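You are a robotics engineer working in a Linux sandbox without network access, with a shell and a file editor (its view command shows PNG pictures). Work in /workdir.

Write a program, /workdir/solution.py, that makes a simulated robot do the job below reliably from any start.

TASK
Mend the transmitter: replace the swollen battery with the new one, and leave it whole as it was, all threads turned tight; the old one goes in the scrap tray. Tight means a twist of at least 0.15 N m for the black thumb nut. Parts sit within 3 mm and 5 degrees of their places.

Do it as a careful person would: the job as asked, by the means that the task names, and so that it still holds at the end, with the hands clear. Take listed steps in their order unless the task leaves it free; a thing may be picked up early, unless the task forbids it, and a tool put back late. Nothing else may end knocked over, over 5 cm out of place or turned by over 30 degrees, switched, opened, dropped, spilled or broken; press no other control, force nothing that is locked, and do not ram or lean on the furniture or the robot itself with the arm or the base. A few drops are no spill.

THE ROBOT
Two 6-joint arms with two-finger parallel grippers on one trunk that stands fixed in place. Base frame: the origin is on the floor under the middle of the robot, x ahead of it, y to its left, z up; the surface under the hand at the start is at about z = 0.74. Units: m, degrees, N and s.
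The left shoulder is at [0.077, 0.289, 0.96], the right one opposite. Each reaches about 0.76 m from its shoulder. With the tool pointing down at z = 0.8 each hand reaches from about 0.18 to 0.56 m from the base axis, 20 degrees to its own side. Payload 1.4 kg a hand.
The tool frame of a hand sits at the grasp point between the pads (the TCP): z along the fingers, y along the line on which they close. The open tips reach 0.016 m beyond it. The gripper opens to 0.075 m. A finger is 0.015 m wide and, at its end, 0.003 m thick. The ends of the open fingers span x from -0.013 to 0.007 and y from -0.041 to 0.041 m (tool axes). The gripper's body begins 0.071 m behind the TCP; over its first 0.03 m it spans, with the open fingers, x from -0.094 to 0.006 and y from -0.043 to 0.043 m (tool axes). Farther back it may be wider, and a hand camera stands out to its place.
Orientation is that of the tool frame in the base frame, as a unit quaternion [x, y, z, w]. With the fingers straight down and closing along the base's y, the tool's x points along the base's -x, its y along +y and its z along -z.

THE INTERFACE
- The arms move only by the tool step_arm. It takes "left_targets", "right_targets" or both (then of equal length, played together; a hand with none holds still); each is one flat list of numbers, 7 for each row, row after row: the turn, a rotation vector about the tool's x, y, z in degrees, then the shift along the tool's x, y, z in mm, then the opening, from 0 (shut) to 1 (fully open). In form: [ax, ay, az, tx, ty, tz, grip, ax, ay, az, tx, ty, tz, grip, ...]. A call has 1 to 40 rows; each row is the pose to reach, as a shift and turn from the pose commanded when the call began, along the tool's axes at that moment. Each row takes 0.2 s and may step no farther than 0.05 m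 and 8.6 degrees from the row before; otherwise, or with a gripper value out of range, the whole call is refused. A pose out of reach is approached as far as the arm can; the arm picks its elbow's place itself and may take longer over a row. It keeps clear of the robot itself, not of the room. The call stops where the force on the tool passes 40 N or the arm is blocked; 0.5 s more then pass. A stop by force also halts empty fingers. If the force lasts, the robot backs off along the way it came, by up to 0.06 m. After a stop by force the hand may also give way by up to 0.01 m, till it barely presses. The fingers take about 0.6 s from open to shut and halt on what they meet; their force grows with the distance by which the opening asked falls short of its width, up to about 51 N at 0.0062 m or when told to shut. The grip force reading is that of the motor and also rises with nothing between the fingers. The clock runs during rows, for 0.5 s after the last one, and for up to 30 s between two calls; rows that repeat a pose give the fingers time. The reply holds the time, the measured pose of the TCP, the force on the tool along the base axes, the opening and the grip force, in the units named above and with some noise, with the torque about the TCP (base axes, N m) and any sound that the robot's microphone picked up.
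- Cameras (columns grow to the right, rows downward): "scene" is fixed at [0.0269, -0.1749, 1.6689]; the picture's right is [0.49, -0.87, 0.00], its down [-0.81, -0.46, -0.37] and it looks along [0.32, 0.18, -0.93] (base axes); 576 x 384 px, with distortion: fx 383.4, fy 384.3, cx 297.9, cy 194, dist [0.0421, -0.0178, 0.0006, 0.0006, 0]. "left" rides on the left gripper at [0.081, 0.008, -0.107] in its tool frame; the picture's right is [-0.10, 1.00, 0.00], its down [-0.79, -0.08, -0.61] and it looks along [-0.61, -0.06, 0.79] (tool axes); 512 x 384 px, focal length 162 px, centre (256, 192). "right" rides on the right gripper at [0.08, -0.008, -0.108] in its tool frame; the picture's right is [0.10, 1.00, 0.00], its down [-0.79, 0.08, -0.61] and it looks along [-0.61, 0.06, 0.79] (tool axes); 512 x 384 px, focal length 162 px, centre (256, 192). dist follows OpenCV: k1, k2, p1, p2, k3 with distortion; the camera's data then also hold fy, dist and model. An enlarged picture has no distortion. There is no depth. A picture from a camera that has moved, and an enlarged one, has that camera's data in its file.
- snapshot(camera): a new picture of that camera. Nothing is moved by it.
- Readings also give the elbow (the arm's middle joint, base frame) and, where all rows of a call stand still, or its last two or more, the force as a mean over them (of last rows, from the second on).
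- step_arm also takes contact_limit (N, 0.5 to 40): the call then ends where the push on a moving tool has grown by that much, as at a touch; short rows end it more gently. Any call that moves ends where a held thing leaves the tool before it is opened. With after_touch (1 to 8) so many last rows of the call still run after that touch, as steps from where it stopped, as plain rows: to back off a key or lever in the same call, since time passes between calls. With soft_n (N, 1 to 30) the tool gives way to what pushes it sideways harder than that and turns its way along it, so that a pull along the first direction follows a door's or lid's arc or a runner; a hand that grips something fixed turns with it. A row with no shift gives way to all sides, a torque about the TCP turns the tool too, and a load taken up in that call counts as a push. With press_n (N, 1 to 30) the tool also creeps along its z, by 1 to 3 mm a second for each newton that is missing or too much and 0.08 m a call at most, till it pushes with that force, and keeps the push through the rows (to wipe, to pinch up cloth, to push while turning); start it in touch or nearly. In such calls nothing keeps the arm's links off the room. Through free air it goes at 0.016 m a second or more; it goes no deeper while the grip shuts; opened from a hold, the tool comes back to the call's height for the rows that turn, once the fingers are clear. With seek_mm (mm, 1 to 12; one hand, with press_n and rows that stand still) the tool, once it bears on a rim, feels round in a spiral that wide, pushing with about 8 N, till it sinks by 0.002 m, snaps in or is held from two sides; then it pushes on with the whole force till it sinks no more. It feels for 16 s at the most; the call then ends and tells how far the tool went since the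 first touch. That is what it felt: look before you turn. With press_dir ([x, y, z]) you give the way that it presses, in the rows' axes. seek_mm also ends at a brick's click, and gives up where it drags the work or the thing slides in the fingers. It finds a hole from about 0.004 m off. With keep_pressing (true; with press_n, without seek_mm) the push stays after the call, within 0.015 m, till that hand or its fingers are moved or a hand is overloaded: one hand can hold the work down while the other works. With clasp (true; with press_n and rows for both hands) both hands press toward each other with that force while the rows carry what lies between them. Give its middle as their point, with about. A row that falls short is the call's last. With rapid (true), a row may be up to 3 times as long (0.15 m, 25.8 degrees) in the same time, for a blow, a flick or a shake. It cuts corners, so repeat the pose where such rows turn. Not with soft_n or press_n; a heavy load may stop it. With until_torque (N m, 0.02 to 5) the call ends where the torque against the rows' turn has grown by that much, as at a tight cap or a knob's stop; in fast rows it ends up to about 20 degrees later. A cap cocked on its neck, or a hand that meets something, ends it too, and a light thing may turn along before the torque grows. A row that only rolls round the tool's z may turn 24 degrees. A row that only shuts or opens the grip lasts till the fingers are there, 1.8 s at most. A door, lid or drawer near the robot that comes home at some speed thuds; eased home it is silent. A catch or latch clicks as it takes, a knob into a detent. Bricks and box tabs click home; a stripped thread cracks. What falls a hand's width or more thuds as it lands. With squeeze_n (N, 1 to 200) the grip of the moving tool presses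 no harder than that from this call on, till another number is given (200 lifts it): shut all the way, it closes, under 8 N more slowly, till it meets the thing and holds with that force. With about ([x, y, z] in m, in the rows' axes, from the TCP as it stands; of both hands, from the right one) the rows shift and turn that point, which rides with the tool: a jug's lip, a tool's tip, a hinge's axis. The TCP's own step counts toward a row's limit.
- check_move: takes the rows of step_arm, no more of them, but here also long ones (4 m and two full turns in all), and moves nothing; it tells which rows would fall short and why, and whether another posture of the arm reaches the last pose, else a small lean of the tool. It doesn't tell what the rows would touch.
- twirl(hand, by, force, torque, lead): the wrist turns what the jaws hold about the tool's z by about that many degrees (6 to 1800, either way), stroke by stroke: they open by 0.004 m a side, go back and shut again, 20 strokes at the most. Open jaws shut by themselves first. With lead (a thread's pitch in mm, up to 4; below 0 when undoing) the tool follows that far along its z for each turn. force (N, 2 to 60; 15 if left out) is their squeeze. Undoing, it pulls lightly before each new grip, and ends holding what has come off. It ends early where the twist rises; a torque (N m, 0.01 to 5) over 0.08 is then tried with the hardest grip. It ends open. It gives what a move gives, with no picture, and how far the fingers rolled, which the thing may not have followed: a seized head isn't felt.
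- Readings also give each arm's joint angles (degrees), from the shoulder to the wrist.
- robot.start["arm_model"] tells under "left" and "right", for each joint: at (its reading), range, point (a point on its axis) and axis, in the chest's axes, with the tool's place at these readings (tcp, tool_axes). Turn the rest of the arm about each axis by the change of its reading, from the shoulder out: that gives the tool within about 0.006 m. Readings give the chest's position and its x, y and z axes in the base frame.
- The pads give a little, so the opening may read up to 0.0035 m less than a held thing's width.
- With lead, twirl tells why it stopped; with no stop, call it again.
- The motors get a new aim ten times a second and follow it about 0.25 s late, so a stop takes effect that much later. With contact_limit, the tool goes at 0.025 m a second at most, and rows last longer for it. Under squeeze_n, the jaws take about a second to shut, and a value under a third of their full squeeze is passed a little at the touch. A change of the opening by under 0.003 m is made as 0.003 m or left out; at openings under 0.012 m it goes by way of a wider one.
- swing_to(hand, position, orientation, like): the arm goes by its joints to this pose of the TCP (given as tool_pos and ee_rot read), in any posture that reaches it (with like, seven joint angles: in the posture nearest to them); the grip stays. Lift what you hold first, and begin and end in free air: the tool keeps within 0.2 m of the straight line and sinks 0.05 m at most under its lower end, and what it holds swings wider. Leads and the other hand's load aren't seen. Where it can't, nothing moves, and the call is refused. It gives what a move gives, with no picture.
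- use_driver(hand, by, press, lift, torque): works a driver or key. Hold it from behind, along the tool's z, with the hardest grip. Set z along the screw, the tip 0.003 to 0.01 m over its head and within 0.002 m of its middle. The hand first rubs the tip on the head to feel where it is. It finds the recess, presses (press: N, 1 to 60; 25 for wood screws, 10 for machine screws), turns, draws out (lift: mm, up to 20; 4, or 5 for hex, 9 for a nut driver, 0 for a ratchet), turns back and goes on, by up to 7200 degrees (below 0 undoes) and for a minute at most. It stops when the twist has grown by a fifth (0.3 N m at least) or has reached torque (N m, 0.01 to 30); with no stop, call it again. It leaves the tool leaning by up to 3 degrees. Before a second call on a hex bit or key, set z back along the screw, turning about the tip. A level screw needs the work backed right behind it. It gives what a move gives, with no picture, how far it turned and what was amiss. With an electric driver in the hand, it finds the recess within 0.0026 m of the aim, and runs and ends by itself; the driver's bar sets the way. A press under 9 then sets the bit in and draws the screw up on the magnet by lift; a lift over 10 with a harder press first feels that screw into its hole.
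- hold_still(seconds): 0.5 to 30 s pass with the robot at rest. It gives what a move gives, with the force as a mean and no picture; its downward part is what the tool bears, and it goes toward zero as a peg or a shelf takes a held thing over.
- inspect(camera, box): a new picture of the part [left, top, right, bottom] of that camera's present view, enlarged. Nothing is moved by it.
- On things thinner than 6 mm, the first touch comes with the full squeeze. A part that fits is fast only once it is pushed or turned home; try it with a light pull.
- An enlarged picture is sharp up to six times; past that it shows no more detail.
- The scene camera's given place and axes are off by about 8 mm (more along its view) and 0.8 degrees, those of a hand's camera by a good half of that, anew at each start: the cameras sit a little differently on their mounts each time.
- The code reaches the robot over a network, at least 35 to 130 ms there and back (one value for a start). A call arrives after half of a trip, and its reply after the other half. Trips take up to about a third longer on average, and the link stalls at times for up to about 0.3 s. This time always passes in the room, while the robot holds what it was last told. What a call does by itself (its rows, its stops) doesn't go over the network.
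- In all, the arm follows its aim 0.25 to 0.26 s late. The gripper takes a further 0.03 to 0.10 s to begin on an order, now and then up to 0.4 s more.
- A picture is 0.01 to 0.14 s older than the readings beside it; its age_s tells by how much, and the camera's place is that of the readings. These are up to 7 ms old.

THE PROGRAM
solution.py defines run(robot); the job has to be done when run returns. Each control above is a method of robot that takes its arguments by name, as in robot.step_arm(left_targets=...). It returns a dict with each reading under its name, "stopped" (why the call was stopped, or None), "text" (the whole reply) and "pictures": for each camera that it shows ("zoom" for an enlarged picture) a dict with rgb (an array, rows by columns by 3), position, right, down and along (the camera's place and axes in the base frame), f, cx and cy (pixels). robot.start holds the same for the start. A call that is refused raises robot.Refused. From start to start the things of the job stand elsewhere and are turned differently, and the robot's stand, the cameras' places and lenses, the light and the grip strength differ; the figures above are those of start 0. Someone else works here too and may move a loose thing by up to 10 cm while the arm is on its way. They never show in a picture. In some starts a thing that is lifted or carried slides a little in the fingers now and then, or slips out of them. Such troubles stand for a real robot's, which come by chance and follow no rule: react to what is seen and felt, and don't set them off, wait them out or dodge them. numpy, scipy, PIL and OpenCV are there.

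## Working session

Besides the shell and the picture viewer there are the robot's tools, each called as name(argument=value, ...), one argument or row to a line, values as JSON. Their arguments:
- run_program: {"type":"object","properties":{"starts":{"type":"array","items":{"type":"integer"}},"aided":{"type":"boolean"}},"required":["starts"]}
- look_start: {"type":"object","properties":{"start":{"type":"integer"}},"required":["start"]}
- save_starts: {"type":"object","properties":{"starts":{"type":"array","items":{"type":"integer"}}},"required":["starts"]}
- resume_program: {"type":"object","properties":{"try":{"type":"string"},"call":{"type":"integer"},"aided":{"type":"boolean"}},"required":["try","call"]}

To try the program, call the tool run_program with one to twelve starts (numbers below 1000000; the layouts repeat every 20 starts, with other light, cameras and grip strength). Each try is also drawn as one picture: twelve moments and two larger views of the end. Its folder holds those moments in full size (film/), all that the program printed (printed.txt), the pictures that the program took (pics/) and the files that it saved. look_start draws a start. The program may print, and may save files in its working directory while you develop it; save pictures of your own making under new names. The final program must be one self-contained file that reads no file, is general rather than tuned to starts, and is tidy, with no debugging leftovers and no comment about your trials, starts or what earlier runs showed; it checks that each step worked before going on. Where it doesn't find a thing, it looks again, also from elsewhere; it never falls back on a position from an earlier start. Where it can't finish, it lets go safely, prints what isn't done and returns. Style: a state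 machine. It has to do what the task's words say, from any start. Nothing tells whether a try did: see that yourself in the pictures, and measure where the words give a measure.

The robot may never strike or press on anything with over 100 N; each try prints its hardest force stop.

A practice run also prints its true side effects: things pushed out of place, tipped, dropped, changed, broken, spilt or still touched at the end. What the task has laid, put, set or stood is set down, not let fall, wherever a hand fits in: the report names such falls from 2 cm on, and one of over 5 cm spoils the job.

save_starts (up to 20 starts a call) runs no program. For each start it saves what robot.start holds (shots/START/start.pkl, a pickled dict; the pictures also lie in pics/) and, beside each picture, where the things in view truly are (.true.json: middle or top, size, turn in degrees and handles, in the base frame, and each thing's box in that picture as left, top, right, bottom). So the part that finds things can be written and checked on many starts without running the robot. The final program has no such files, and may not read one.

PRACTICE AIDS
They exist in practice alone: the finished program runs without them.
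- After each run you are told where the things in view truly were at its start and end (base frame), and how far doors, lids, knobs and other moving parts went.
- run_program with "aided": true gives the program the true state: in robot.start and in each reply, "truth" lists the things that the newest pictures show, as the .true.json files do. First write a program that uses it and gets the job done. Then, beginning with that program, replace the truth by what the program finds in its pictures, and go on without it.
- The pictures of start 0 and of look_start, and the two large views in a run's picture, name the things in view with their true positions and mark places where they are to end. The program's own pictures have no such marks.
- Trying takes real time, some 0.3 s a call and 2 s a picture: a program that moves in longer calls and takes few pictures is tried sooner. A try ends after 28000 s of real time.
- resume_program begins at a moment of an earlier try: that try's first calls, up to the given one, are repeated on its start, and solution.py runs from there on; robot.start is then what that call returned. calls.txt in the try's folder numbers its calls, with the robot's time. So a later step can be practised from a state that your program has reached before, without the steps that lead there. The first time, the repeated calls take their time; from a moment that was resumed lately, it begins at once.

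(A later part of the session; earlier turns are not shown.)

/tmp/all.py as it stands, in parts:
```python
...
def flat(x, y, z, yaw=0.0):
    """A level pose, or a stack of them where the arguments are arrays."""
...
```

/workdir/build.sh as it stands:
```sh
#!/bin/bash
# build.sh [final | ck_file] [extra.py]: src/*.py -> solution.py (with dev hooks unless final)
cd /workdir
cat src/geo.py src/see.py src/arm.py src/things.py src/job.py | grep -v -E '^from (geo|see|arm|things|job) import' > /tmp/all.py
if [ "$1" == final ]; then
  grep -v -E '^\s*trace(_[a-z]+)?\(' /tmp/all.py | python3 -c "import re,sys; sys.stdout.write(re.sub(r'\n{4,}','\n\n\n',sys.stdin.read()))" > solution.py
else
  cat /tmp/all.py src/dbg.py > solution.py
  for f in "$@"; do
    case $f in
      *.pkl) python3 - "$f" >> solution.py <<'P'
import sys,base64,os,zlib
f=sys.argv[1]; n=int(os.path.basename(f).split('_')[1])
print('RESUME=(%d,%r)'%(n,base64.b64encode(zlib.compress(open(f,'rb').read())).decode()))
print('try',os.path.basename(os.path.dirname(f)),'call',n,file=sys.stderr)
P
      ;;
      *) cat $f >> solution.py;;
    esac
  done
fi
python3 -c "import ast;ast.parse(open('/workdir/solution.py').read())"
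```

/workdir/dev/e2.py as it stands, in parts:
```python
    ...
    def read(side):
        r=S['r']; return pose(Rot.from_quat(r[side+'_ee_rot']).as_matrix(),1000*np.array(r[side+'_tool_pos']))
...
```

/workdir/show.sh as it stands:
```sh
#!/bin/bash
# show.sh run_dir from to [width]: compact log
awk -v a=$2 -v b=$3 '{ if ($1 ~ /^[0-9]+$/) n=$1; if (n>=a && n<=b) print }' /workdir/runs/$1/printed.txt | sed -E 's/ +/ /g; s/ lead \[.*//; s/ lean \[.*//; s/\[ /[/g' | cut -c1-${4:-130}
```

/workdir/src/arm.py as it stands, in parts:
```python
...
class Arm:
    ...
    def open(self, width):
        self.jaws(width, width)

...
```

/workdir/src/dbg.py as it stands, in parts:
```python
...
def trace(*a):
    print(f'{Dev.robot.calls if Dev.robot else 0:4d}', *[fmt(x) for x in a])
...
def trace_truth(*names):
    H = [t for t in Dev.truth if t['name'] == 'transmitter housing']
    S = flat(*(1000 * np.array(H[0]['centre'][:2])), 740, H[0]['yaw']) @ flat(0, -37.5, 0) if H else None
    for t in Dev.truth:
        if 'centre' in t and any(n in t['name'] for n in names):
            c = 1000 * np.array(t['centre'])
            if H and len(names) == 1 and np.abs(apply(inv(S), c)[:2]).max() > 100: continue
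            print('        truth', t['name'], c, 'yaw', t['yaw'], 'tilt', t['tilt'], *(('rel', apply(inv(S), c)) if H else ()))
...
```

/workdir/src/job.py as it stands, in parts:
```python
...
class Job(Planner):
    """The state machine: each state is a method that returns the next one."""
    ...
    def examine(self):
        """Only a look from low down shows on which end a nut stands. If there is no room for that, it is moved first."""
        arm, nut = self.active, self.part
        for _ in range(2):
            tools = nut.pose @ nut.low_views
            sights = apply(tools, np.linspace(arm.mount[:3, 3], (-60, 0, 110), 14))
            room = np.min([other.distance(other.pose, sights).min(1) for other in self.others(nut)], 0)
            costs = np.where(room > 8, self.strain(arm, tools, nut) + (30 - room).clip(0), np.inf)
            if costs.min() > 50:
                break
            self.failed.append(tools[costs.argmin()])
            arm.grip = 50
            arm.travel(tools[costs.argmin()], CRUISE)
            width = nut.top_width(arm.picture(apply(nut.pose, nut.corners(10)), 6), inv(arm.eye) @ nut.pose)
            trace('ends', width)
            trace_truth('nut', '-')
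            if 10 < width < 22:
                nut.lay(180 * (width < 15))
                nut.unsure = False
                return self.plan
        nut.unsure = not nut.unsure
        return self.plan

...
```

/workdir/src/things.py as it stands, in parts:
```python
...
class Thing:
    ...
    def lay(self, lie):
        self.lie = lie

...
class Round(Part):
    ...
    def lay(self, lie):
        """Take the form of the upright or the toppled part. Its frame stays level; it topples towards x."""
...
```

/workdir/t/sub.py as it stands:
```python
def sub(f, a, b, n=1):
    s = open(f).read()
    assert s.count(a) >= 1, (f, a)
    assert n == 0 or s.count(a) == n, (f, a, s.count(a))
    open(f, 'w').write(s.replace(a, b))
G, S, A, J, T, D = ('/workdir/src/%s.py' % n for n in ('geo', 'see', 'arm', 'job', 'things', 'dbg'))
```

```bash
cd /workdir && cat > /tmp/e.py <<'E'
exec(open('/workdir/t/sub.py').read())
sub(J,'''                nut.unsure = False
                return self.plan
''','''                nut.unsure = False
                self.failed.pop()
                return self.plan
''')
E
python3 /tmp/e.py
cat > x/ends.py <<'E'
PAD = 2500
_to_do, _examine, _find = Job.to_do, Job.examine, Job.find
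def to_do(self):
    b = self.body; n = b.nuts[0]
    if n.place == 'seat' and n.fast: return [(k, 'table') for k in b.knobs + [n] if k.place == 'seat']
    if n.lie or n.unsure: return [(n, 'table')]
    self.flips = getattr(self, 'flips', 0)
    if self.flips >= 2: return [(n, 'seat')] * (n.place != 'seat')
    if sys._getframe(1).f_code.co_name == 'plan': n.lay(180); self.wrong = True; self.flips += 1; trace('INJECT flip')
    return [(n, 'table')]
import sys
def find(self):
    nxt = _find(self); n = self.part
    trace('LIE', n.lie); trace_truth('nut', '-')
    if n.lie == 90 and getattr(self, 'wrong', False):
        F = flat(0, 0, 0, 180)
        n.grasps = [(F @ g, c) for g, c in n.grasps]; n.righting = F @ n.righting @ F; trace('INJECT wrong way')
    if n.lie == 0: self.wrong = False
    return nxt
Job.to_do, Job.find = to_do, find
STOP = lambda job, name: job.troubles >= 6 or job.errands > 25
E
./build.sh x/ends.py
```

```text
(no output)
```

run_program(
  starts=[45,68,92,156,37,15],
  aided=true,
)

```text
start 45: the program ran to its end; ended at 815 s after 602 calls; force stops 0; side effects: none; picture: runs/042_start45/film.png
truly, at the start (base frame, m): transmitter housing middle [0.52, 0.254, 0.766], turned -134.0 degrees; screen board middle [0.493, 0.28, 0.774], turned -134.0 degrees; orange key pad middle [0.47, 0.302, 0.776], turned -134.0 degrees; white face plate middle [0.493, 0.28, 0.785], turned -134.0 degrees; new battery middle [0.552, -0.16, 0.749], turned 168.0 degrees; black thumb nut middle [0.507, 0.352, 0.786], turned -134.0 degrees; black thumb nut middle [0.421, 0.264, 0.786], turned -134.0 degrees; blue stick knob middle [0.545, 0.31, 0.79], turned -134.0 degrees; blue stick knob middle [0.464, 0.227, 0.79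], turned -134.0 degrees; scrap top [0.351, -0.043, 0.744], turned 54.0 degrees; scrap tray middle [0.351, -0.043, 0.754], turned 54.0 degrees
truly, at the end (base frame, m): transmitter housing middle [0.518, 0.259, 0.766], turned -131.0 degrees; screen board middle [0.49, 0.284, 0.774], turned -131.0 degrees; orange key pad middle [0.466, 0.305, 0.776], turned -131.0 degrees; white face plate middle [0.49, 0.284, 0.785], turned -131.0 degrees; new battery middle [0.552, -0.16, 0.749], turned 168.0 degrees; black thumb nut middle [0.5, 0.357, 0.791], turned -140.0 degrees; black thumb nut middle [0.419, 0.263, 0.786], turned -131.0 degrees; blue stick knob middle [0.434, 0.126, 0.749], turned -146.0 degrees; blue stick knob middle [0.293, 0.321, 0.749], turned -113.0 degrees; scrap top [0.351, -0.043, 0.744], turned 54.0 degrees; scrap tray middle [0.351, -0.043, 0.754], turned 54.0 degrees

start 68: the program ran to its end; ended at 625 s after 454 calls; force stops 0; side effects: none; picture: runs/042_start68/film.png
truly, at the start (base frame, m): transmitter housing middle [0.453, 0.177, 0.766], turned -84.0 degrees; screen board middle [0.416, 0.173, 0.774], turned -84.0 degrees; orange key pad middle [0.384, 0.17, 0.776], turned -84.0 degrees; white face plate middle [0.416, 0.173, 0.785], turned -84.0 degrees; new battery middle [0.454, -0.202, 0.749], turned 85.0 degrees; black thumb nut middle [0.37, 0.23, 0.786], turned -84.0 degrees; black thumb nut middle [0.383, 0.107, 0.786], turned -84.0 degrees; blue stick knob middle [0.426, 0.232, 0.79], turned -84.0 degrees; blue stick knob middle [0.438, 0.117, 0.79], turned -84.0 degrees; scrap top [0.37, -0.061, 0.744], turned -73.0 degrees; scrap tray middle [0.37, -0.061, 0.754], turned -73.0 degrees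; leaflet middle [0.721, 0.185, 0.873], turned -94.0 degrees
truly, at the end (base frame, m): transmitter housing middle [0.451, 0.178, 0.766], turned -81.0 degrees; screen board middle [0.413, 0.173, 0.774], turned -81.0 degrees; orange key pad middle [0.382, 0.168, 0.776], turned -81.0 degrees; white face plate middle [0.414, 0.173, 0.785], turned -81.0 degrees; new battery middle [0.454, -0.202, 0.749], turned 85.0 degrees; black thumb nut middle [0.365, 0.228, 0.791], turned 32.0 degrees; black thumb nut middle [0.383, 0.105, 0.786], turned -81.0 degrees; blue stick knob middle [0.296, 0.281, 0.749], turned -62.0 degrees; blue stick knob middle [0.277, 0.396, 0.749], turned -66.0 degrees; scrap top [0.37, -0.061, 0.744], turned -73.0 degrees; scrap tray middle [0.37, -0.061, 0.754], turned -73.0 degrees

start 92: the program ran to its end; ended at 257 s after 184 calls; force stops 0; side effects: rc nut is still touched; picture: runs/042_start92/film.png
truly, at the start (base frame, m): transmitter housing middle [0.395, 0.196, 0.766], turned -114.0 degrees; screen board middle [0.361, 0.212, 0.774], turned -114.0 degrees; orange key pad middle [0.332, 0.225, 0.776], turned -114.0 degrees; white face plate middle [0.361, 0.212, 0.785], turned -114.0 degrees; new battery middle [0.441, -0.003, 0.749], turned 53.0 degrees; black thumb nut middle [0.35, 0.285, 0.786], turned -114.0 degrees; black thumb nut middle [0.299, 0.172, 0.786], turned -114.0 degrees; blue stick knob middle [0.399, 0.258, 0.79], turned -114.0 degrees; blue stick knob middle [0.351, 0.153, 0.79], turned -114.0 degrees; scrap top [0.285, -0.17, 0.744], turned -90.0 degrees; scrap tray middle [0.285, -0.17, 0.754], turned -90.0 degrees
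truly, at the end (base frame, m): transmitter housing middle [0.393, 0.202, 0.766], turned -111.0 degrees; screen board middle [0.358, 0.216, 0.774], turned -111.0 degrees; orange key pad middle [0.329, 0.227, 0.776], turned -111.0 degrees; white face plate middle [0.358, 0.215, 0.785], turned -111.0 degrees; new battery middle [0.441, -0.003, 0.749], turned 53.0 degrees; black thumb nut middle [0.495, 0.043, 0.829], turned -45.0 degrees; black thumb nut middle [0.299, 0.172, 0.786], turned -111.0 degrees; blue stick knob middle [0.341, 0.064, 0.749], turned -152.0 degrees; blue stick knob middle [0.365, 0.532, 0.749], turned -62.0 degrees; scrap top [0.285, -0.17, 0.744], turned -90.0 degrees; leaflet middle [0.718, 0.21, 0.873], turned -89.0 degrees; scrap tray middle [0.285, -0.17, 0.754], turned -90.0 degrees

start 156: the program ran to its end; ended at 633 s after 466 calls; force stops 0; side effects: none; picture: runs/042_start156/film.png
truly, at the start (base frame, m): transmitter housing middle [0.469, 0.117, 0.766], turned -35.0 degrees; screen board middle [0.448, 0.086, 0.774], turned -35.0 degrees; orange key pad middle [0.429, 0.06, 0.776], turned -35.0 degrees; white face plate middle [0.448, 0.086, 0.785], turned -35.0 degrees; new battery middle [0.484, -0.079, 0.749], turned 68.0 degrees; black thumb nut middle [0.374, 0.089, 0.786], turned -35.0 degrees; black thumb nut middle [0.475, 0.018, 0.786], turned -35.0 degrees; blue stick knob middle [0.409, 0.133, 0.79], turned -35.0 degrees; blue stick knob middle [0.504, 0.066, 0.79], turned -35.0 degrees; scrap top [0.385, -0.22, 0.744], turned -90.0 degrees; scrap tray middle [0.385, -0.22, 0.754], turned -90.0 degrees; leaflet middle [0.73, 0.168, 0.873], turned -91.0 degrees
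truly, at the end (base frame, m): transmitter housing middle [0.471, 0.117, 0.766], turned -35.0 degrees; screen board middle [0.449, 0.087, 0.774], turned -35.0 degrees; orange key pad middle [0.431, 0.061, 0.776], turned -35.0 degrees; white face plate middle [0.45, 0.087, 0.785], turned -35.0 degrees; new battery middle [0.484, -0.079, 0.749], turned 68.0 degrees; black thumb nut middle [0.376, 0.09, 0.791], turned -90.0 degrees; black thumb nut middle [0.477, 0.018, 0.786], turned -35.0 degrees; blue stick knob middle [0.32, 0.319, 0.749], turned -1.0 degrees; blue stick knob middle [0.499, 0.322, 0.749], turned -61.0 degrees; scrap top [0.385, -0.22, 0.744], turned -90.0 degrees; scrap tray middle [0.385, -0.22, 0.754], turned -90.0 degrees

start 37: the program ran to its end; ended at 559 s after 411 calls; force stops 0; side effects: none; picture: runs/042_start37/film.png
truly, at the start (base frame, m): transmitter housing middle [0.405, 0.304, 0.766], turned -93.0 degrees; screen board middle [0.368, 0.306, 0.774], turned -93.0 degrees; orange key pad middle [0.336, 0.307, 0.776], turned -93.0 degrees; white face plate middle [0.368, 0.306, 0.785], turned -93.0 degrees; new battery middle [0.242, 0.11, 0.749], turned -27.0 degrees; black thumb nut middle [0.33, 0.37, 0.786], turned -93.0 degrees; black thumb nut middle [0.325, 0.246, 0.786], turned -93.0 degrees; blue stick knob middle [0.386, 0.363, 0.79], turned -93.0 degrees; blue stick knob middle [0.381, 0.247, 0.79], turned -93.0 degrees; scrap top [0.48, -0.004, 0.744], turned -153.0 degrees; scrap tray middle [0.48, -0.004, 0.754], turned -153.0 degrees; leaflet middle [0.639, 0.326, 0.873], turned -88.0 degrees
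truly, at the end (base frame, m): transmitter housing middle [0.403, 0.306, 0.766], turned -91.0 degrees; screen board middle [0.366, 0.307, 0.774], turned -91.0 degrees; orange key pad middle [0.334, 0.307, 0.776], turned -91.0 degrees; white face plate middle [0.366, 0.307, 0.785], turned -91.0 degrees; new battery middle [0.242, 0.11, 0.749], turned -27.0 degrees; black thumb nut middle [0.327, 0.369, 0.791], turned -29.0 degrees; black thumb nut middle [0.325, 0.245, 0.786], turned -91.0 degrees; blue stick knob middle [0.274, 0.178, 0.749], turned -118.0 degrees; blue stick knob middle [0.474, 0.149, 0.749], turned -73.0 degrees; scrap top [0.48, -0.004, 0.744], turned -153.0 degrees; leaflet middle [0.639, 0.326, 0.873], turned -88.0 degrees

start 15: the program ran to its end; ended at 532 s after 395 calls; force stops 0; side effects: none; picture: runs/042_start15/film.png
truly, at the start (base frame, m): transmitter housing middle [0.39, 0.045, 0.766], turned -87.0 degrees; screen board middle [0.353, 0.043, 0.774], turned -87.0 degrees; orange key pad middle [0.321, 0.041, 0.776], turned -87.0 degrees; white face plate middle [0.353, 0.043, 0.785], turned -87.0 degrees; new battery middle [0.632, -0.226, 0.749], turned -125.0 degrees; black thumb nut middle [0.31, 0.103, 0.786], turned -87.0 degrees; black thumb nut middle [0.316, -0.021, 0.786], turned -87.0 degrees; blue stick knob middle [0.366, 0.102, 0.79], turned -87.0 degrees; blue stick knob middle [0.372, -0.014, 0.79], turned -87.0 degrees; scrap top [0.335, -0.27, 0.744], turned -90.0 degrees; scrap tray middle [0.335, -0.27, 0.754], turned -90.0 degrees; leaflet middle [0.652, 0.127, 0.873], turned -84.0 degrees
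truly, at the end (base frame, m): transmitter housing middle [0.388, 0.045, 0.766], turned -88.0 degrees; screen board middle [0.351, 0.044, 0.774], turned -88.0 degrees; orange key pad middle [0.319, 0.042, 0.776], turned -88.0 degrees; white face plate middle [0.351, 0.044, 0.785], turned -88.0 degrees; new battery middle [0.632, -0.226, 0.749], turned -125.0 degrees; black thumb nut middle [0.309, 0.104, 0.791], turned -35.0 degrees; black thumb nut middle [0.313, -0.02, 0.786], turned -88.0 degrees; blue stick knob middle [0.456, 0.207, 0.749], turned -92.0 degrees; blue stick knob middle [0.44, 0.359, 0.752], turned -5.0 degrees; scrap top [0.335, -0.27, 0.744], turned -90.0 degrees; scrap tray middle [0.335, -0.27, 0.754], turned -90.0 degrees
```

```bash
cd /workdir && cp -r src bak/src_042 && for d in runs/042*; do echo "-- $d"; grep -E "INJECT|LIE|ends|== report|^[a-z_]+: |##.*stopp|Error|plan thumb" $d/printed.txt | sed -E 's/ +/ /g; s/cpu=.*//; s/thumb nut table//; s/(left|right) \[.* t([0-9.]+)\].*/t\2/' | cut -c1-100 | tr '\n' ';' | cut -c1-1500; echo; done; grep -A8 -m1 Traceback runs/042_start92/printed.txt | cut -c1-200
```

```text
-- runs/042_start15
 77 plan  23.12 t0.0; 151 INJECT flip; 151 plan  22.66 t42.0; 186 LIE 90; 186 INJECT wrong way; 186 plan  23.28 t30.0; 218 LIE 0; 220 ends 12.50; 220 plan  22.66 t42.0; 248 LIE 90; 248 plan  23.36 t30.0; 279 LIE 0; 281 ends 19.25; 281 INJECT flip; 281 plan  22.66 t42.0; 284 plan  22.66 t42.0; 318 LIE 0; 320 ends 3.75; 322 ends 10.75; 322 plan  22.66 t42.0; 327 plan  149.11 t34.0; 333 plan thumb nut seat 12.00 t0.0; 395 == report t=532 ;

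-- runs/042_start156
 88 plan  18.50 t0.0; 162 INJECT flip; 162 plan  21.53 t42.0; 197 LIE 90; 197 INJECT wrong way; 197 plan  64.18 t0.0; 223 LIE 90; 223 INJECT wrong way; 223 plan  20.91 t42.0; 253 LIE 0; 253 plan  18.52 t0.0; 281 LIE 0; 283 ends 12.00; 283 plan  21.89 t42.0; 309 LIE 90; 309 plan  59.82 t34.0; 336 LIE 0; 338 ends 18.00; 338 INJECT flip; 338 plan  21.53 t42.0; 370 LIE 0; 370 plan  18.52 t0.0; 398 LIE 0; 398 plan thumb nut seat 12.00 t0.0; 466 == report t=633 ;

-- runs/042_start37
 73 plan  16.81 t0.0; 154 INJECT flip; 154 plan  21.31 t42.0; 184 LIE 90; 184 INJECT wrong way; 184 plan  87.32 t34.0; 213 LIE 90; 213 INJECT wrong way; 213 plan  25.83 t30.0; 242 LIE 0; 244 ends 12.00; 244 plan  21.31 t42.0; 270 LIE 90; 270 plan  89.90 t34.0; 296 LIE 90; 296 plan  28.41 t30.0; 328 LIE 0; 330 ends 18.50; 330 INJECT flip; 330 plan  21.31 t42.0; 364 LIE 0; 366 ends 18.75; 366 plan thumb nut seat 13.87 t0.0; 411 == report t=558 ;

-- runs/042_start45
 78 plan  18.19 t0.0; 166 INJECT flip; 166 plan  16.66 t30.0; 198 LIE 90; 198 INJECT wrong way; 198 plan  60.98 t0.0; 225 LIE 90; 225 INJECT wrong way; 225 plan  16.38 t30.0; 255 LIE 0; 257 ends 13.00; 257 plan  16.38 t30.0; 290 LIE 90; 290 plan  60.97 t0.0; 318 LIE 90; 318 plan  16.38 t30.0; 349 LIE 0; 351 ends 20.00; 351 INJECT flip; 351 plan  16.38 t30.0; 382 LIE 90; 382 INJECT wrong way; 382 plan  60.99 t0.0; 411 LIE 90; 411 INJECT wrong way; 411 plan  16.38 t30.0; 441 LIE 0; 443 ends 13.00; 443 plan  16.38 t30.0; 474 LIE 90; 474 plan  60.98 t0.0; 502 LIE 90; 502 plan  16.38 t30.0; 531 LIE 0; 533 ends 19.75; 533 plan thumb nut seat 13.94 t0.0; 602 == report t=815 ;

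-- runs/042_start68
 80 plan  17.87 t0.0; 159 INJECT flip; 159 plan  20.62 t30.0; 187 LIE 90; 187 INJECT wrong way; 187 plan  20.51 t30.0; 220 LIE 0; 222 ends 12.00; 222 plan  20.62 t30.0; 251 LIE 90; 251 plan  20.51 t30.0; 280 LIE 0; 282 ends 18.00; 282 INJECT flip; 282 plan  20.62 t30.0; 311 LIE 90; 311 INJECT wrong way; 311 plan  20.51 t30.0; 343 LIE 0; 345 ends 12.00; 345 plan  20.62 t30.0; 374 LIE 90; 374 plan  20.51 t30.0; 402 LIE 0; 404 ends 18.00; 404 plan thumb nut seat 12.00 t0.0; 454 == report t=625 ;

-- runs/042_start92
 73 plan  20.41 t0.0; 158 INJECT flip; 158 plan  20.56 t42.0;carry: the thumb nut cannot be brought to the table in this grasp;carry: the thumb nut cannot be brought to the table in this grasp;carry: the thumb nut cannot be brought to the table in this grasp;carry: the thumb nut cannot be brought to the table in this grasp;carry: the thumb nut cannot be brought to the table in this grasp;carry: the thumb nut cannot be brought to the table in this grasp;
```

```bash
cd /workdir && ./show.sh 042_start92 158 182 170 | cut -c1-150; echo; ./show.sh 042_start15 281 333 170 | grep -v -E "fit.*q=0.[0-5]" | cut -c1-140
```

```text
 158 fit thumb nut q=0.97 d [-0.4 -0. 0.9] [-0. 0. -0.] at [498.1 41.0 741.5 y-150.3 t0.4]
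 158 == plan t=230 cpu=19 thumb nut table
 158 INJECT flip
 158 plan thumb nut table 20.56 left [9.5 -0.0 16.6 y-0.0 t42.0] table
 158 == approach t=230 cpu=19 thumb nut table
 159 . l t235 [461.3 32.7 784.7 y-166.1 t41.3] F [-1.4 2.2 1.5] Mz -0.01 w37.6
 160 fit thumb nut q=0.54 d [-9.1 3.7 -0.5] [0. 0. -0.] at [507.8 39.7 740.9 y-165.3 t0.3]
 161 fit thumb nut q=0.69 d [3.1 1.7 6.9] [0.6 0.2 0. ] at [495.5 38.6 748.4 y-165.3 t0.4]
 161 == pick t=235 cpu=21 thumb nut table
 162 . l t237 [473.3 35.0 777.8 y-165.3 t41.6] F [-0.8 -0.2 1.2] Mz 0.01 w37.6
 163 fit thumb nut q=0.66 d [-0.4 -1.8 0.9] [0.1 0. -0. ] at [495.5 40.5 749.3 y-165.3 t0.5]
 164 fit thumb nut q=0.67 d [0.2 -2.2 1.3] [0.3 0. -3. ] at [494.8 40.7 749.7 y-168.3 t0.7]
 165 . l t239 [472.3 38.1 778.5 y-167.8 t42.0] F [0.7 -0.8 0. ] Mz 0.01 w37.6
 166 . l t240 [472.4 38.1 778.7 y-167.8 t42.0] F [1. -1.3 -1.2] Mz 0.05 w37.6
 167 . l t241 [473.9 37.1 779.6 y-168.0 t42.0] F [0.6 -0.8 -0.1] Mz 0.05 w37.6
 168 . l t243 [483.9 40.0 765.7 y-167.7 t41.7] F [-2.9 1.5 1.6] Mz 0.05 w37.6
 169 . l t244 [486.3 38.5 766.0 y-167.5 t41.9] F [-1.3 1.2 2.2] Mz 0.03 w37.6
 170 . l t244 [489.2 36.1 766.7 y-166.7 t42.6] F [0.9 -0.9 1.2] Mz -0.01 w37.6
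 171 . l t245 [489.1 36.4 762.4 y-167.1 t42.7] F [0.4 -0.8 0.3] Mz 0.0 w37.6
 172 . l t246 [489.4 36.4 761.2 y-166.9 t42.7] F [-2.7 0.4 3. ] Mz 0.02 w37.6
 173 . l t247 [489.3 36.4 760.9 y-167.0 t42.7] F [-4.2 2. 5.4] Mz -0.01 w37.6
 174 . l t248 [490.6 34.6 761.6 y-166.7 t43.0] F [-1.2 1.1 1.6] Mz -0.03 w21.9
 175 fit thumb nut q=0.33 d [-1.6 2.8 0. ] [-0. 0. 3.] at [502.5 33.5 745.3 y-165.5 t2.2]
 176 fit thumb nut q=0.44 d [3.8 3.4 1.1] [0.2 0.5 -0. ] at [497.3 32.0 746.3 y-168.4 t2.6]
 176 == lift t=248 cpu=22 thumb nut table
 177 . l t251 [489.7 36.1 779.5 y-166.9 t42.7] F [-0.4 0.9 -1. ] Mz 0.02 w21.9
 178 fit thumb nut q=0.45 d [-0. 0. 0.4] [0. 0. 0.] at [499.3 37.6 763.4 y-168.4 t1.7]
 179 fit thumb nut q=0.63 d [21. -2.6 8.5] [1.2 -4.4 0. ] at [478.1 36.2 771.2 y-168.6 t4.7]
 179 == carry t=251 cpu=23 thumb nut table
carry: the thumb nut cannot be brought to the table in this grasp
 179 == recover t=251 cpu=23 thumb nut table
 180 . l t254 [487.9 38.5 840.8 y-167.3 t42.3] F [-1.1 0.6 -1.1] Mz 0.0 w21.7
 180 == carry t=254 cpu=23 thumb nut table
carry: the thumb nut cannot be brought to the table in this grasp
 180 == recover t=254 cpu=23 thumb nut table
 181 . l t255 [488.3 38.2 844.0 y-167.2 t42.6] F [-0.1 -0.6 -0.4] Mz -0.01 w21.7
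 181 == carry t=255 cpu=23 thumb nut table
carry: the thumb nut cannot be brought to the table in this grasp
 181 == recover t=255 cpu=23 thumb nut table
 182 . l t256 [488.3 38.2 844.0 y-167.2 t42.6] F [-0.1 -0.4 -1.1] Mz 0.02 w21.7
 182 == carry t=256 cpu=23 thumb nut table
carry: the thumb nut cannot be brought to the table in this grasp
 182 == recover t=256 cpu=23 thumb nut table

 281 ends 19.25
 truth black thumb nut [440. 342. 747.] yaw -8.0 tilt 0 rel [-295. 99.8 7. ]
 truth black thumb nut [313. -20. 786.] yaw -88.0 tilt 0 rel [62.3 -39.7 46. ]
 281 == plan t=400 cpu=43 thumb nut table
 281 INJECT flip
 281 plan thumb nut table 22.66 left [9.5 -0.0 16.6 y-0.0 t42.0] table
 281 == approach t=400 cpu=43 thumb nut table
 282 . l t406 [419.8 373.3 780.3 y119.4 t42.0] F [0. -0.3 1.1] Mz 0.01 w40.0
 283 fit thumb nut q=0.63 d [-7.3 -0.3 -4.1] [0. -0. 3.] at [441.1 335.7 730.0 y123.0 t0.0]
 284 fit thumb nut q=0.74 d [-49.1 10.6 1.9] [0.1 -0.1 0. ] at [452.5 294.1 736.1 y120.0 t0.1]
 284 == plan t=406 cpu=44 thumb nut table
 284 plan thumb nut table 22.66 left [9.5 -0.0 16.6 y-0.0 t42.0] table
 284 == approach t=406 cpu=45 thumb nut table
 285 . l t411 [435.2 325.4 782.1 y120.0 t42.1] F [0.4 1.3 1. ] Mz 0.0 w40.0
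 286 fit thumb nut q=0.67 d [-3.2 2.9 3.1] [0.3 0.1 -0. ] at [451.7 289.9 739.2 y120.0 t0.3]
 287 fit thumb nut q=0.70 d [-3.4 2.8 3.1] [0.4 0.1 -3. ] at [451.8 289.7 739.1 y117.0 t0.5]
 287 == pick t=411 cpu=46 thumb nut table
 288 . l t413 [440.1 309.6 767.9 y117.7 t42.2] F [-1.5 -0.3 0.9] Mz 0.04 w40.0
 289 fit thumb nut q=0.66 d [-2.3 0.6 -0.4] [0.2 -0.1 3. ] at [452.3 287.4 738.7 y120.0 t0.7]
 290 fit thumb nut q=0.67 d [-1.7 0.6 -0.2] [0.1 0. 0. ] at [452.1 287.9 738.9 y117.0 t0.6]
 291 . l t415 [442.0 307.5 768.6 y118.0 t42.2] F [-0.8 -1.2 0.6] Mz 0.0 w40.0
 292 . l t417 [446.3 295.1 755.2 y117.9 t41.9] F [-1.7 0.1 1.5] Mz -0.02 w36.7
 293 . l t418 [446.7 295.1 755.2 y117.8 t41.9] F [-1.7 0.8 2.4] Mz -0.05 w36.7
 294 . l t419 [446.7 295.4 755.1 y117.9 t41.9] F [-2.4 0.8 2.4] Mz -0.02 w36.7
 295 . l t421 [446.8 295.5 755.1 y118.3 t41.8] F [-2.9 0.2 2.5] Mz -0.04 w36.7
 296 . l t422 [446.8 295.9 755.2 y118.1 t41.8] F [-2.4 0. 3.7] Mz -0.02 w37.1
 297 . l t423 [446.7 295.7 754.8 y118.1 t41.8] F [-3.2 -0.2 5.3] Mz -0.01 w36.7
 298 . l t423 [446.7 295.8 754.3 y118.1 t41.8] F [-3.3 1.4 7.2] Mz -0.04 w37.1
 299 . l t425 [444.4 294.6 754.6 y118.4 t41.8] F [-1.3 1.5 4.7] Mz -0.01 w22.3
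 301 == lift t=425 cpu=47 thumb nut table
 302 . l t428 [443.0 296.0 776.0 y118.3 t41.5] F [-0.2 0. -2.2] Mz 0.01 w22.3
 304 fit thumb nut q=0.61 d [-3.1 -1.3 -3.6] [-2.3 -3.8 -0. ] at [444.3 301.5 763.8 y116.9 t5.2]
 304 == carry t=428 cpu=48 thumb nut table
 305 . l t434 [439.3 353.2 791.8 y91.2 t25.3] F [0. 0. 1.] Mz 0.03 w22.3
 307 == set_down t=434 cpu=49 thumb nut table
 308 . l t436 [441.2 355.9 773.8 y91.5 t26.8] F [-0.3 1.7 3.2] Mz -0.02 w22.3
 309 . l t437 [439.3 355.7 765.1 y91.2 t26.8] F [0. 1.1 3.8] Mz -0.04 w22.3
 310 . l t438 [439.3 356.0 764.7 y91.4 t26.8] F [-0.7 -0.4 3.9] Mz 0.04 w22.3
 311 . l t438 [439.0 355.8 763.9 y91.2 t27.0] F [-1.7 1.1 6.4] Mz -0.01 w22.3
 311 ground 8.35
 311 == release t=438 cpu=49 thumb nut table
 312 . l t440 [440.1 355.9 764.9 y91.6 t27.2] F [-0.7 -0.6 -0.1] Mz -0.04 w38.5
 313 . l t441 [439.0 345.1 789.9 y91.5 t27.3] F [-0.1 0.7 -1.9] Mz -0.02 w38.5
 313 == find t=441 cpu=49 thumb nut table
 315 fit thumb nut q=0.92 d [-0.1 -0.4 -4.3] [-0. 0. 0.] at [435.7 324.5 735.7 y0.0 t0.0]
 316 . l t447 [419.3 324.3 865.2 y-176.3 t0.6] F [-1.6 0.3 0.1] Mz -0.03 w38.5
 318 fit thumb nut q=1.00 d [1.9 -0.4 -4.9] [-0. -0. -0.] at [436.5 331.5 735.1 y-0.0 t0.0]
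 318 LIE 0
 truth black thumb nut [439. 330. 747.] yaw 11.0 tilt 0 rel [-283. 98.4 7. ]
 truth black thumb nut [313. -20. 786.] yaw -88.0 tilt 0 rel [62.3 -39.7 46. ]
 318 == examine t=447 cpu=49 thumb nut table
 319 . l t451 [420.0 322.6 766.9 y-149.7 t41.9] F [0. 0. 1.9] Mz -0.01 w50.4
 320 ends 3.75
 truth black thumb nut [439. 330. 747.] yaw 11.0 tilt 0 rel [-283. 98.4 7. ]
 truth black thumb nut [313. -20. 786.] yaw -88.0 tilt 0 rel [62.3 -39.7 46. ]
 321 . l t454 [429.0 313.5 765.8 y-119.9 t41.3] F [0.7 1. 1.8] Mz -0.03 w50.4
 322 ends 10.75
 truth black thumb nut [439. 330. 747.] yaw 11.0 tilt 0 rel [-283. 98.4 7. ]
 truth black thumb nut [313. -20. 786.] yaw -88.0 tilt 0 rel [62.3 -39.7 46. ]
 322 == plan t=454 cpu=49 thumb nut table
 322 plan thumb nut table 22.66 left [9.5 -0.0 16.6 y-0.0 t42.0] table
 322 == approach t=454 cpu=49 thumb nut table
 323 . l t462 [420.8 364.8 781.7 y119.4 t42.0] F [0.8 0. 1. ] Mz 0.0 w37.4
 327 fit thumb nut q=0.67 d [4.7 -4.9 -0.8] [-0. 0.1 0. ] at [431.4 345.7 739.2 y0.0 t0.1]
 327 fit thumb nut q=0.73 d [17.4 -36.6 -18. ] [0.1 -0. 175.6] at [444.1 314.1 722.0 y175.6 t0.0]
 327 fit thumb nut q=0.73 d [17.6 -37.2 -18.2] [0.1 0. 176.6] at [444.3 313.5 721.8 y176.6 t0.1]
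 327 == plan t=462 cpu=56 thumb nut table
 327 plan thumb nut table 149.11 left [4.0 -0.0 17.0 y-0.0 t34.0] table
 327 == approach t=462 cpu=56 thumb nut table
 328 . l t473 [418.9 318.8 772.1 y175.6 t34.2] F [0.2 0.1 1.8] Mz -0.05 w37.4
 332 fit thumb nut q=0.60 d [66.2 -104.5 -16.5] [0.2 0.4 -12.8] at [650.4 -236.9 723.5 y-12.8 t0.5]
 333 fit thumb nut q=0.95 d [55. 6.7 -21.5] [-0.1 -0.1 -0. ] at [432.7 329.9 746.5 y0.0 t0.1]
 333 == plan t=473 cpu=63 thumb nut table
 333 plan thumb nut seat 12.00 left [-0.0 -0.0 16.0 y-90.0 t0.0] seat
 333 == approach t=473 cpu=63 thumb nut seat
```

```bash
cd /workdir && wc -l src/*.py && cat build.sh && ls runs | tail -5 && ls bak
```

```text
  357 src/arm.py
   99 src/dbg.py
  112 src/geo.py
  877 src/job.py
  220 src/see.py
  299 src/things.py
 1964 total
#!/bin/bash
# build.sh [final | ck_file] [extra.py]: src/*.py -> solution.py (with dev hooks unless final)
cd /workdir
cat src/geo.py src/see.py src/arm.py src/things.py src/job.py | grep -v -E '^from (geo|see|arm|things|job) import' > /tmp/all.py
if [ "$1" == final ]; then
  grep -v -E '^\s*trace(_[a-z]+)?\(' /tmp/all.py | python3 -c "import re,sys; sys.stdout.write(re.sub(r'\n{4,}','\n\n\n',sys.stdin.read()))" > solution.py
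else
  cat /tmp/all.py src/dbg.py > solution.py
  for f in "$@"; do
    case $f in
      *.pkl) python3 - "$f" >> solution.py <<'P'
import sys,base64,os,zlib
f=sys.argv[1]; n=int(os.path.basename(f).split('_')[1])
print('RESUME=(%d,%r)'%(n,base64.b64encode(zlib.compress(open(f,'rb').read())).decode()))
print('try',os.path.basename(os.path.dirname(f)),'call',n,file=sys.stderr)
P
      ;;
      *) cat $f >> solution.py;;
    esac
  done
fi
python3 -c "import ast;ast.parse(open('/workdir/solution.py').read())"
042_start156
042_start37
042_start45
042_start68
042_start92
final_035.py
src_024
src_027
src_028
src_034
src_035
src_039
src_042
```

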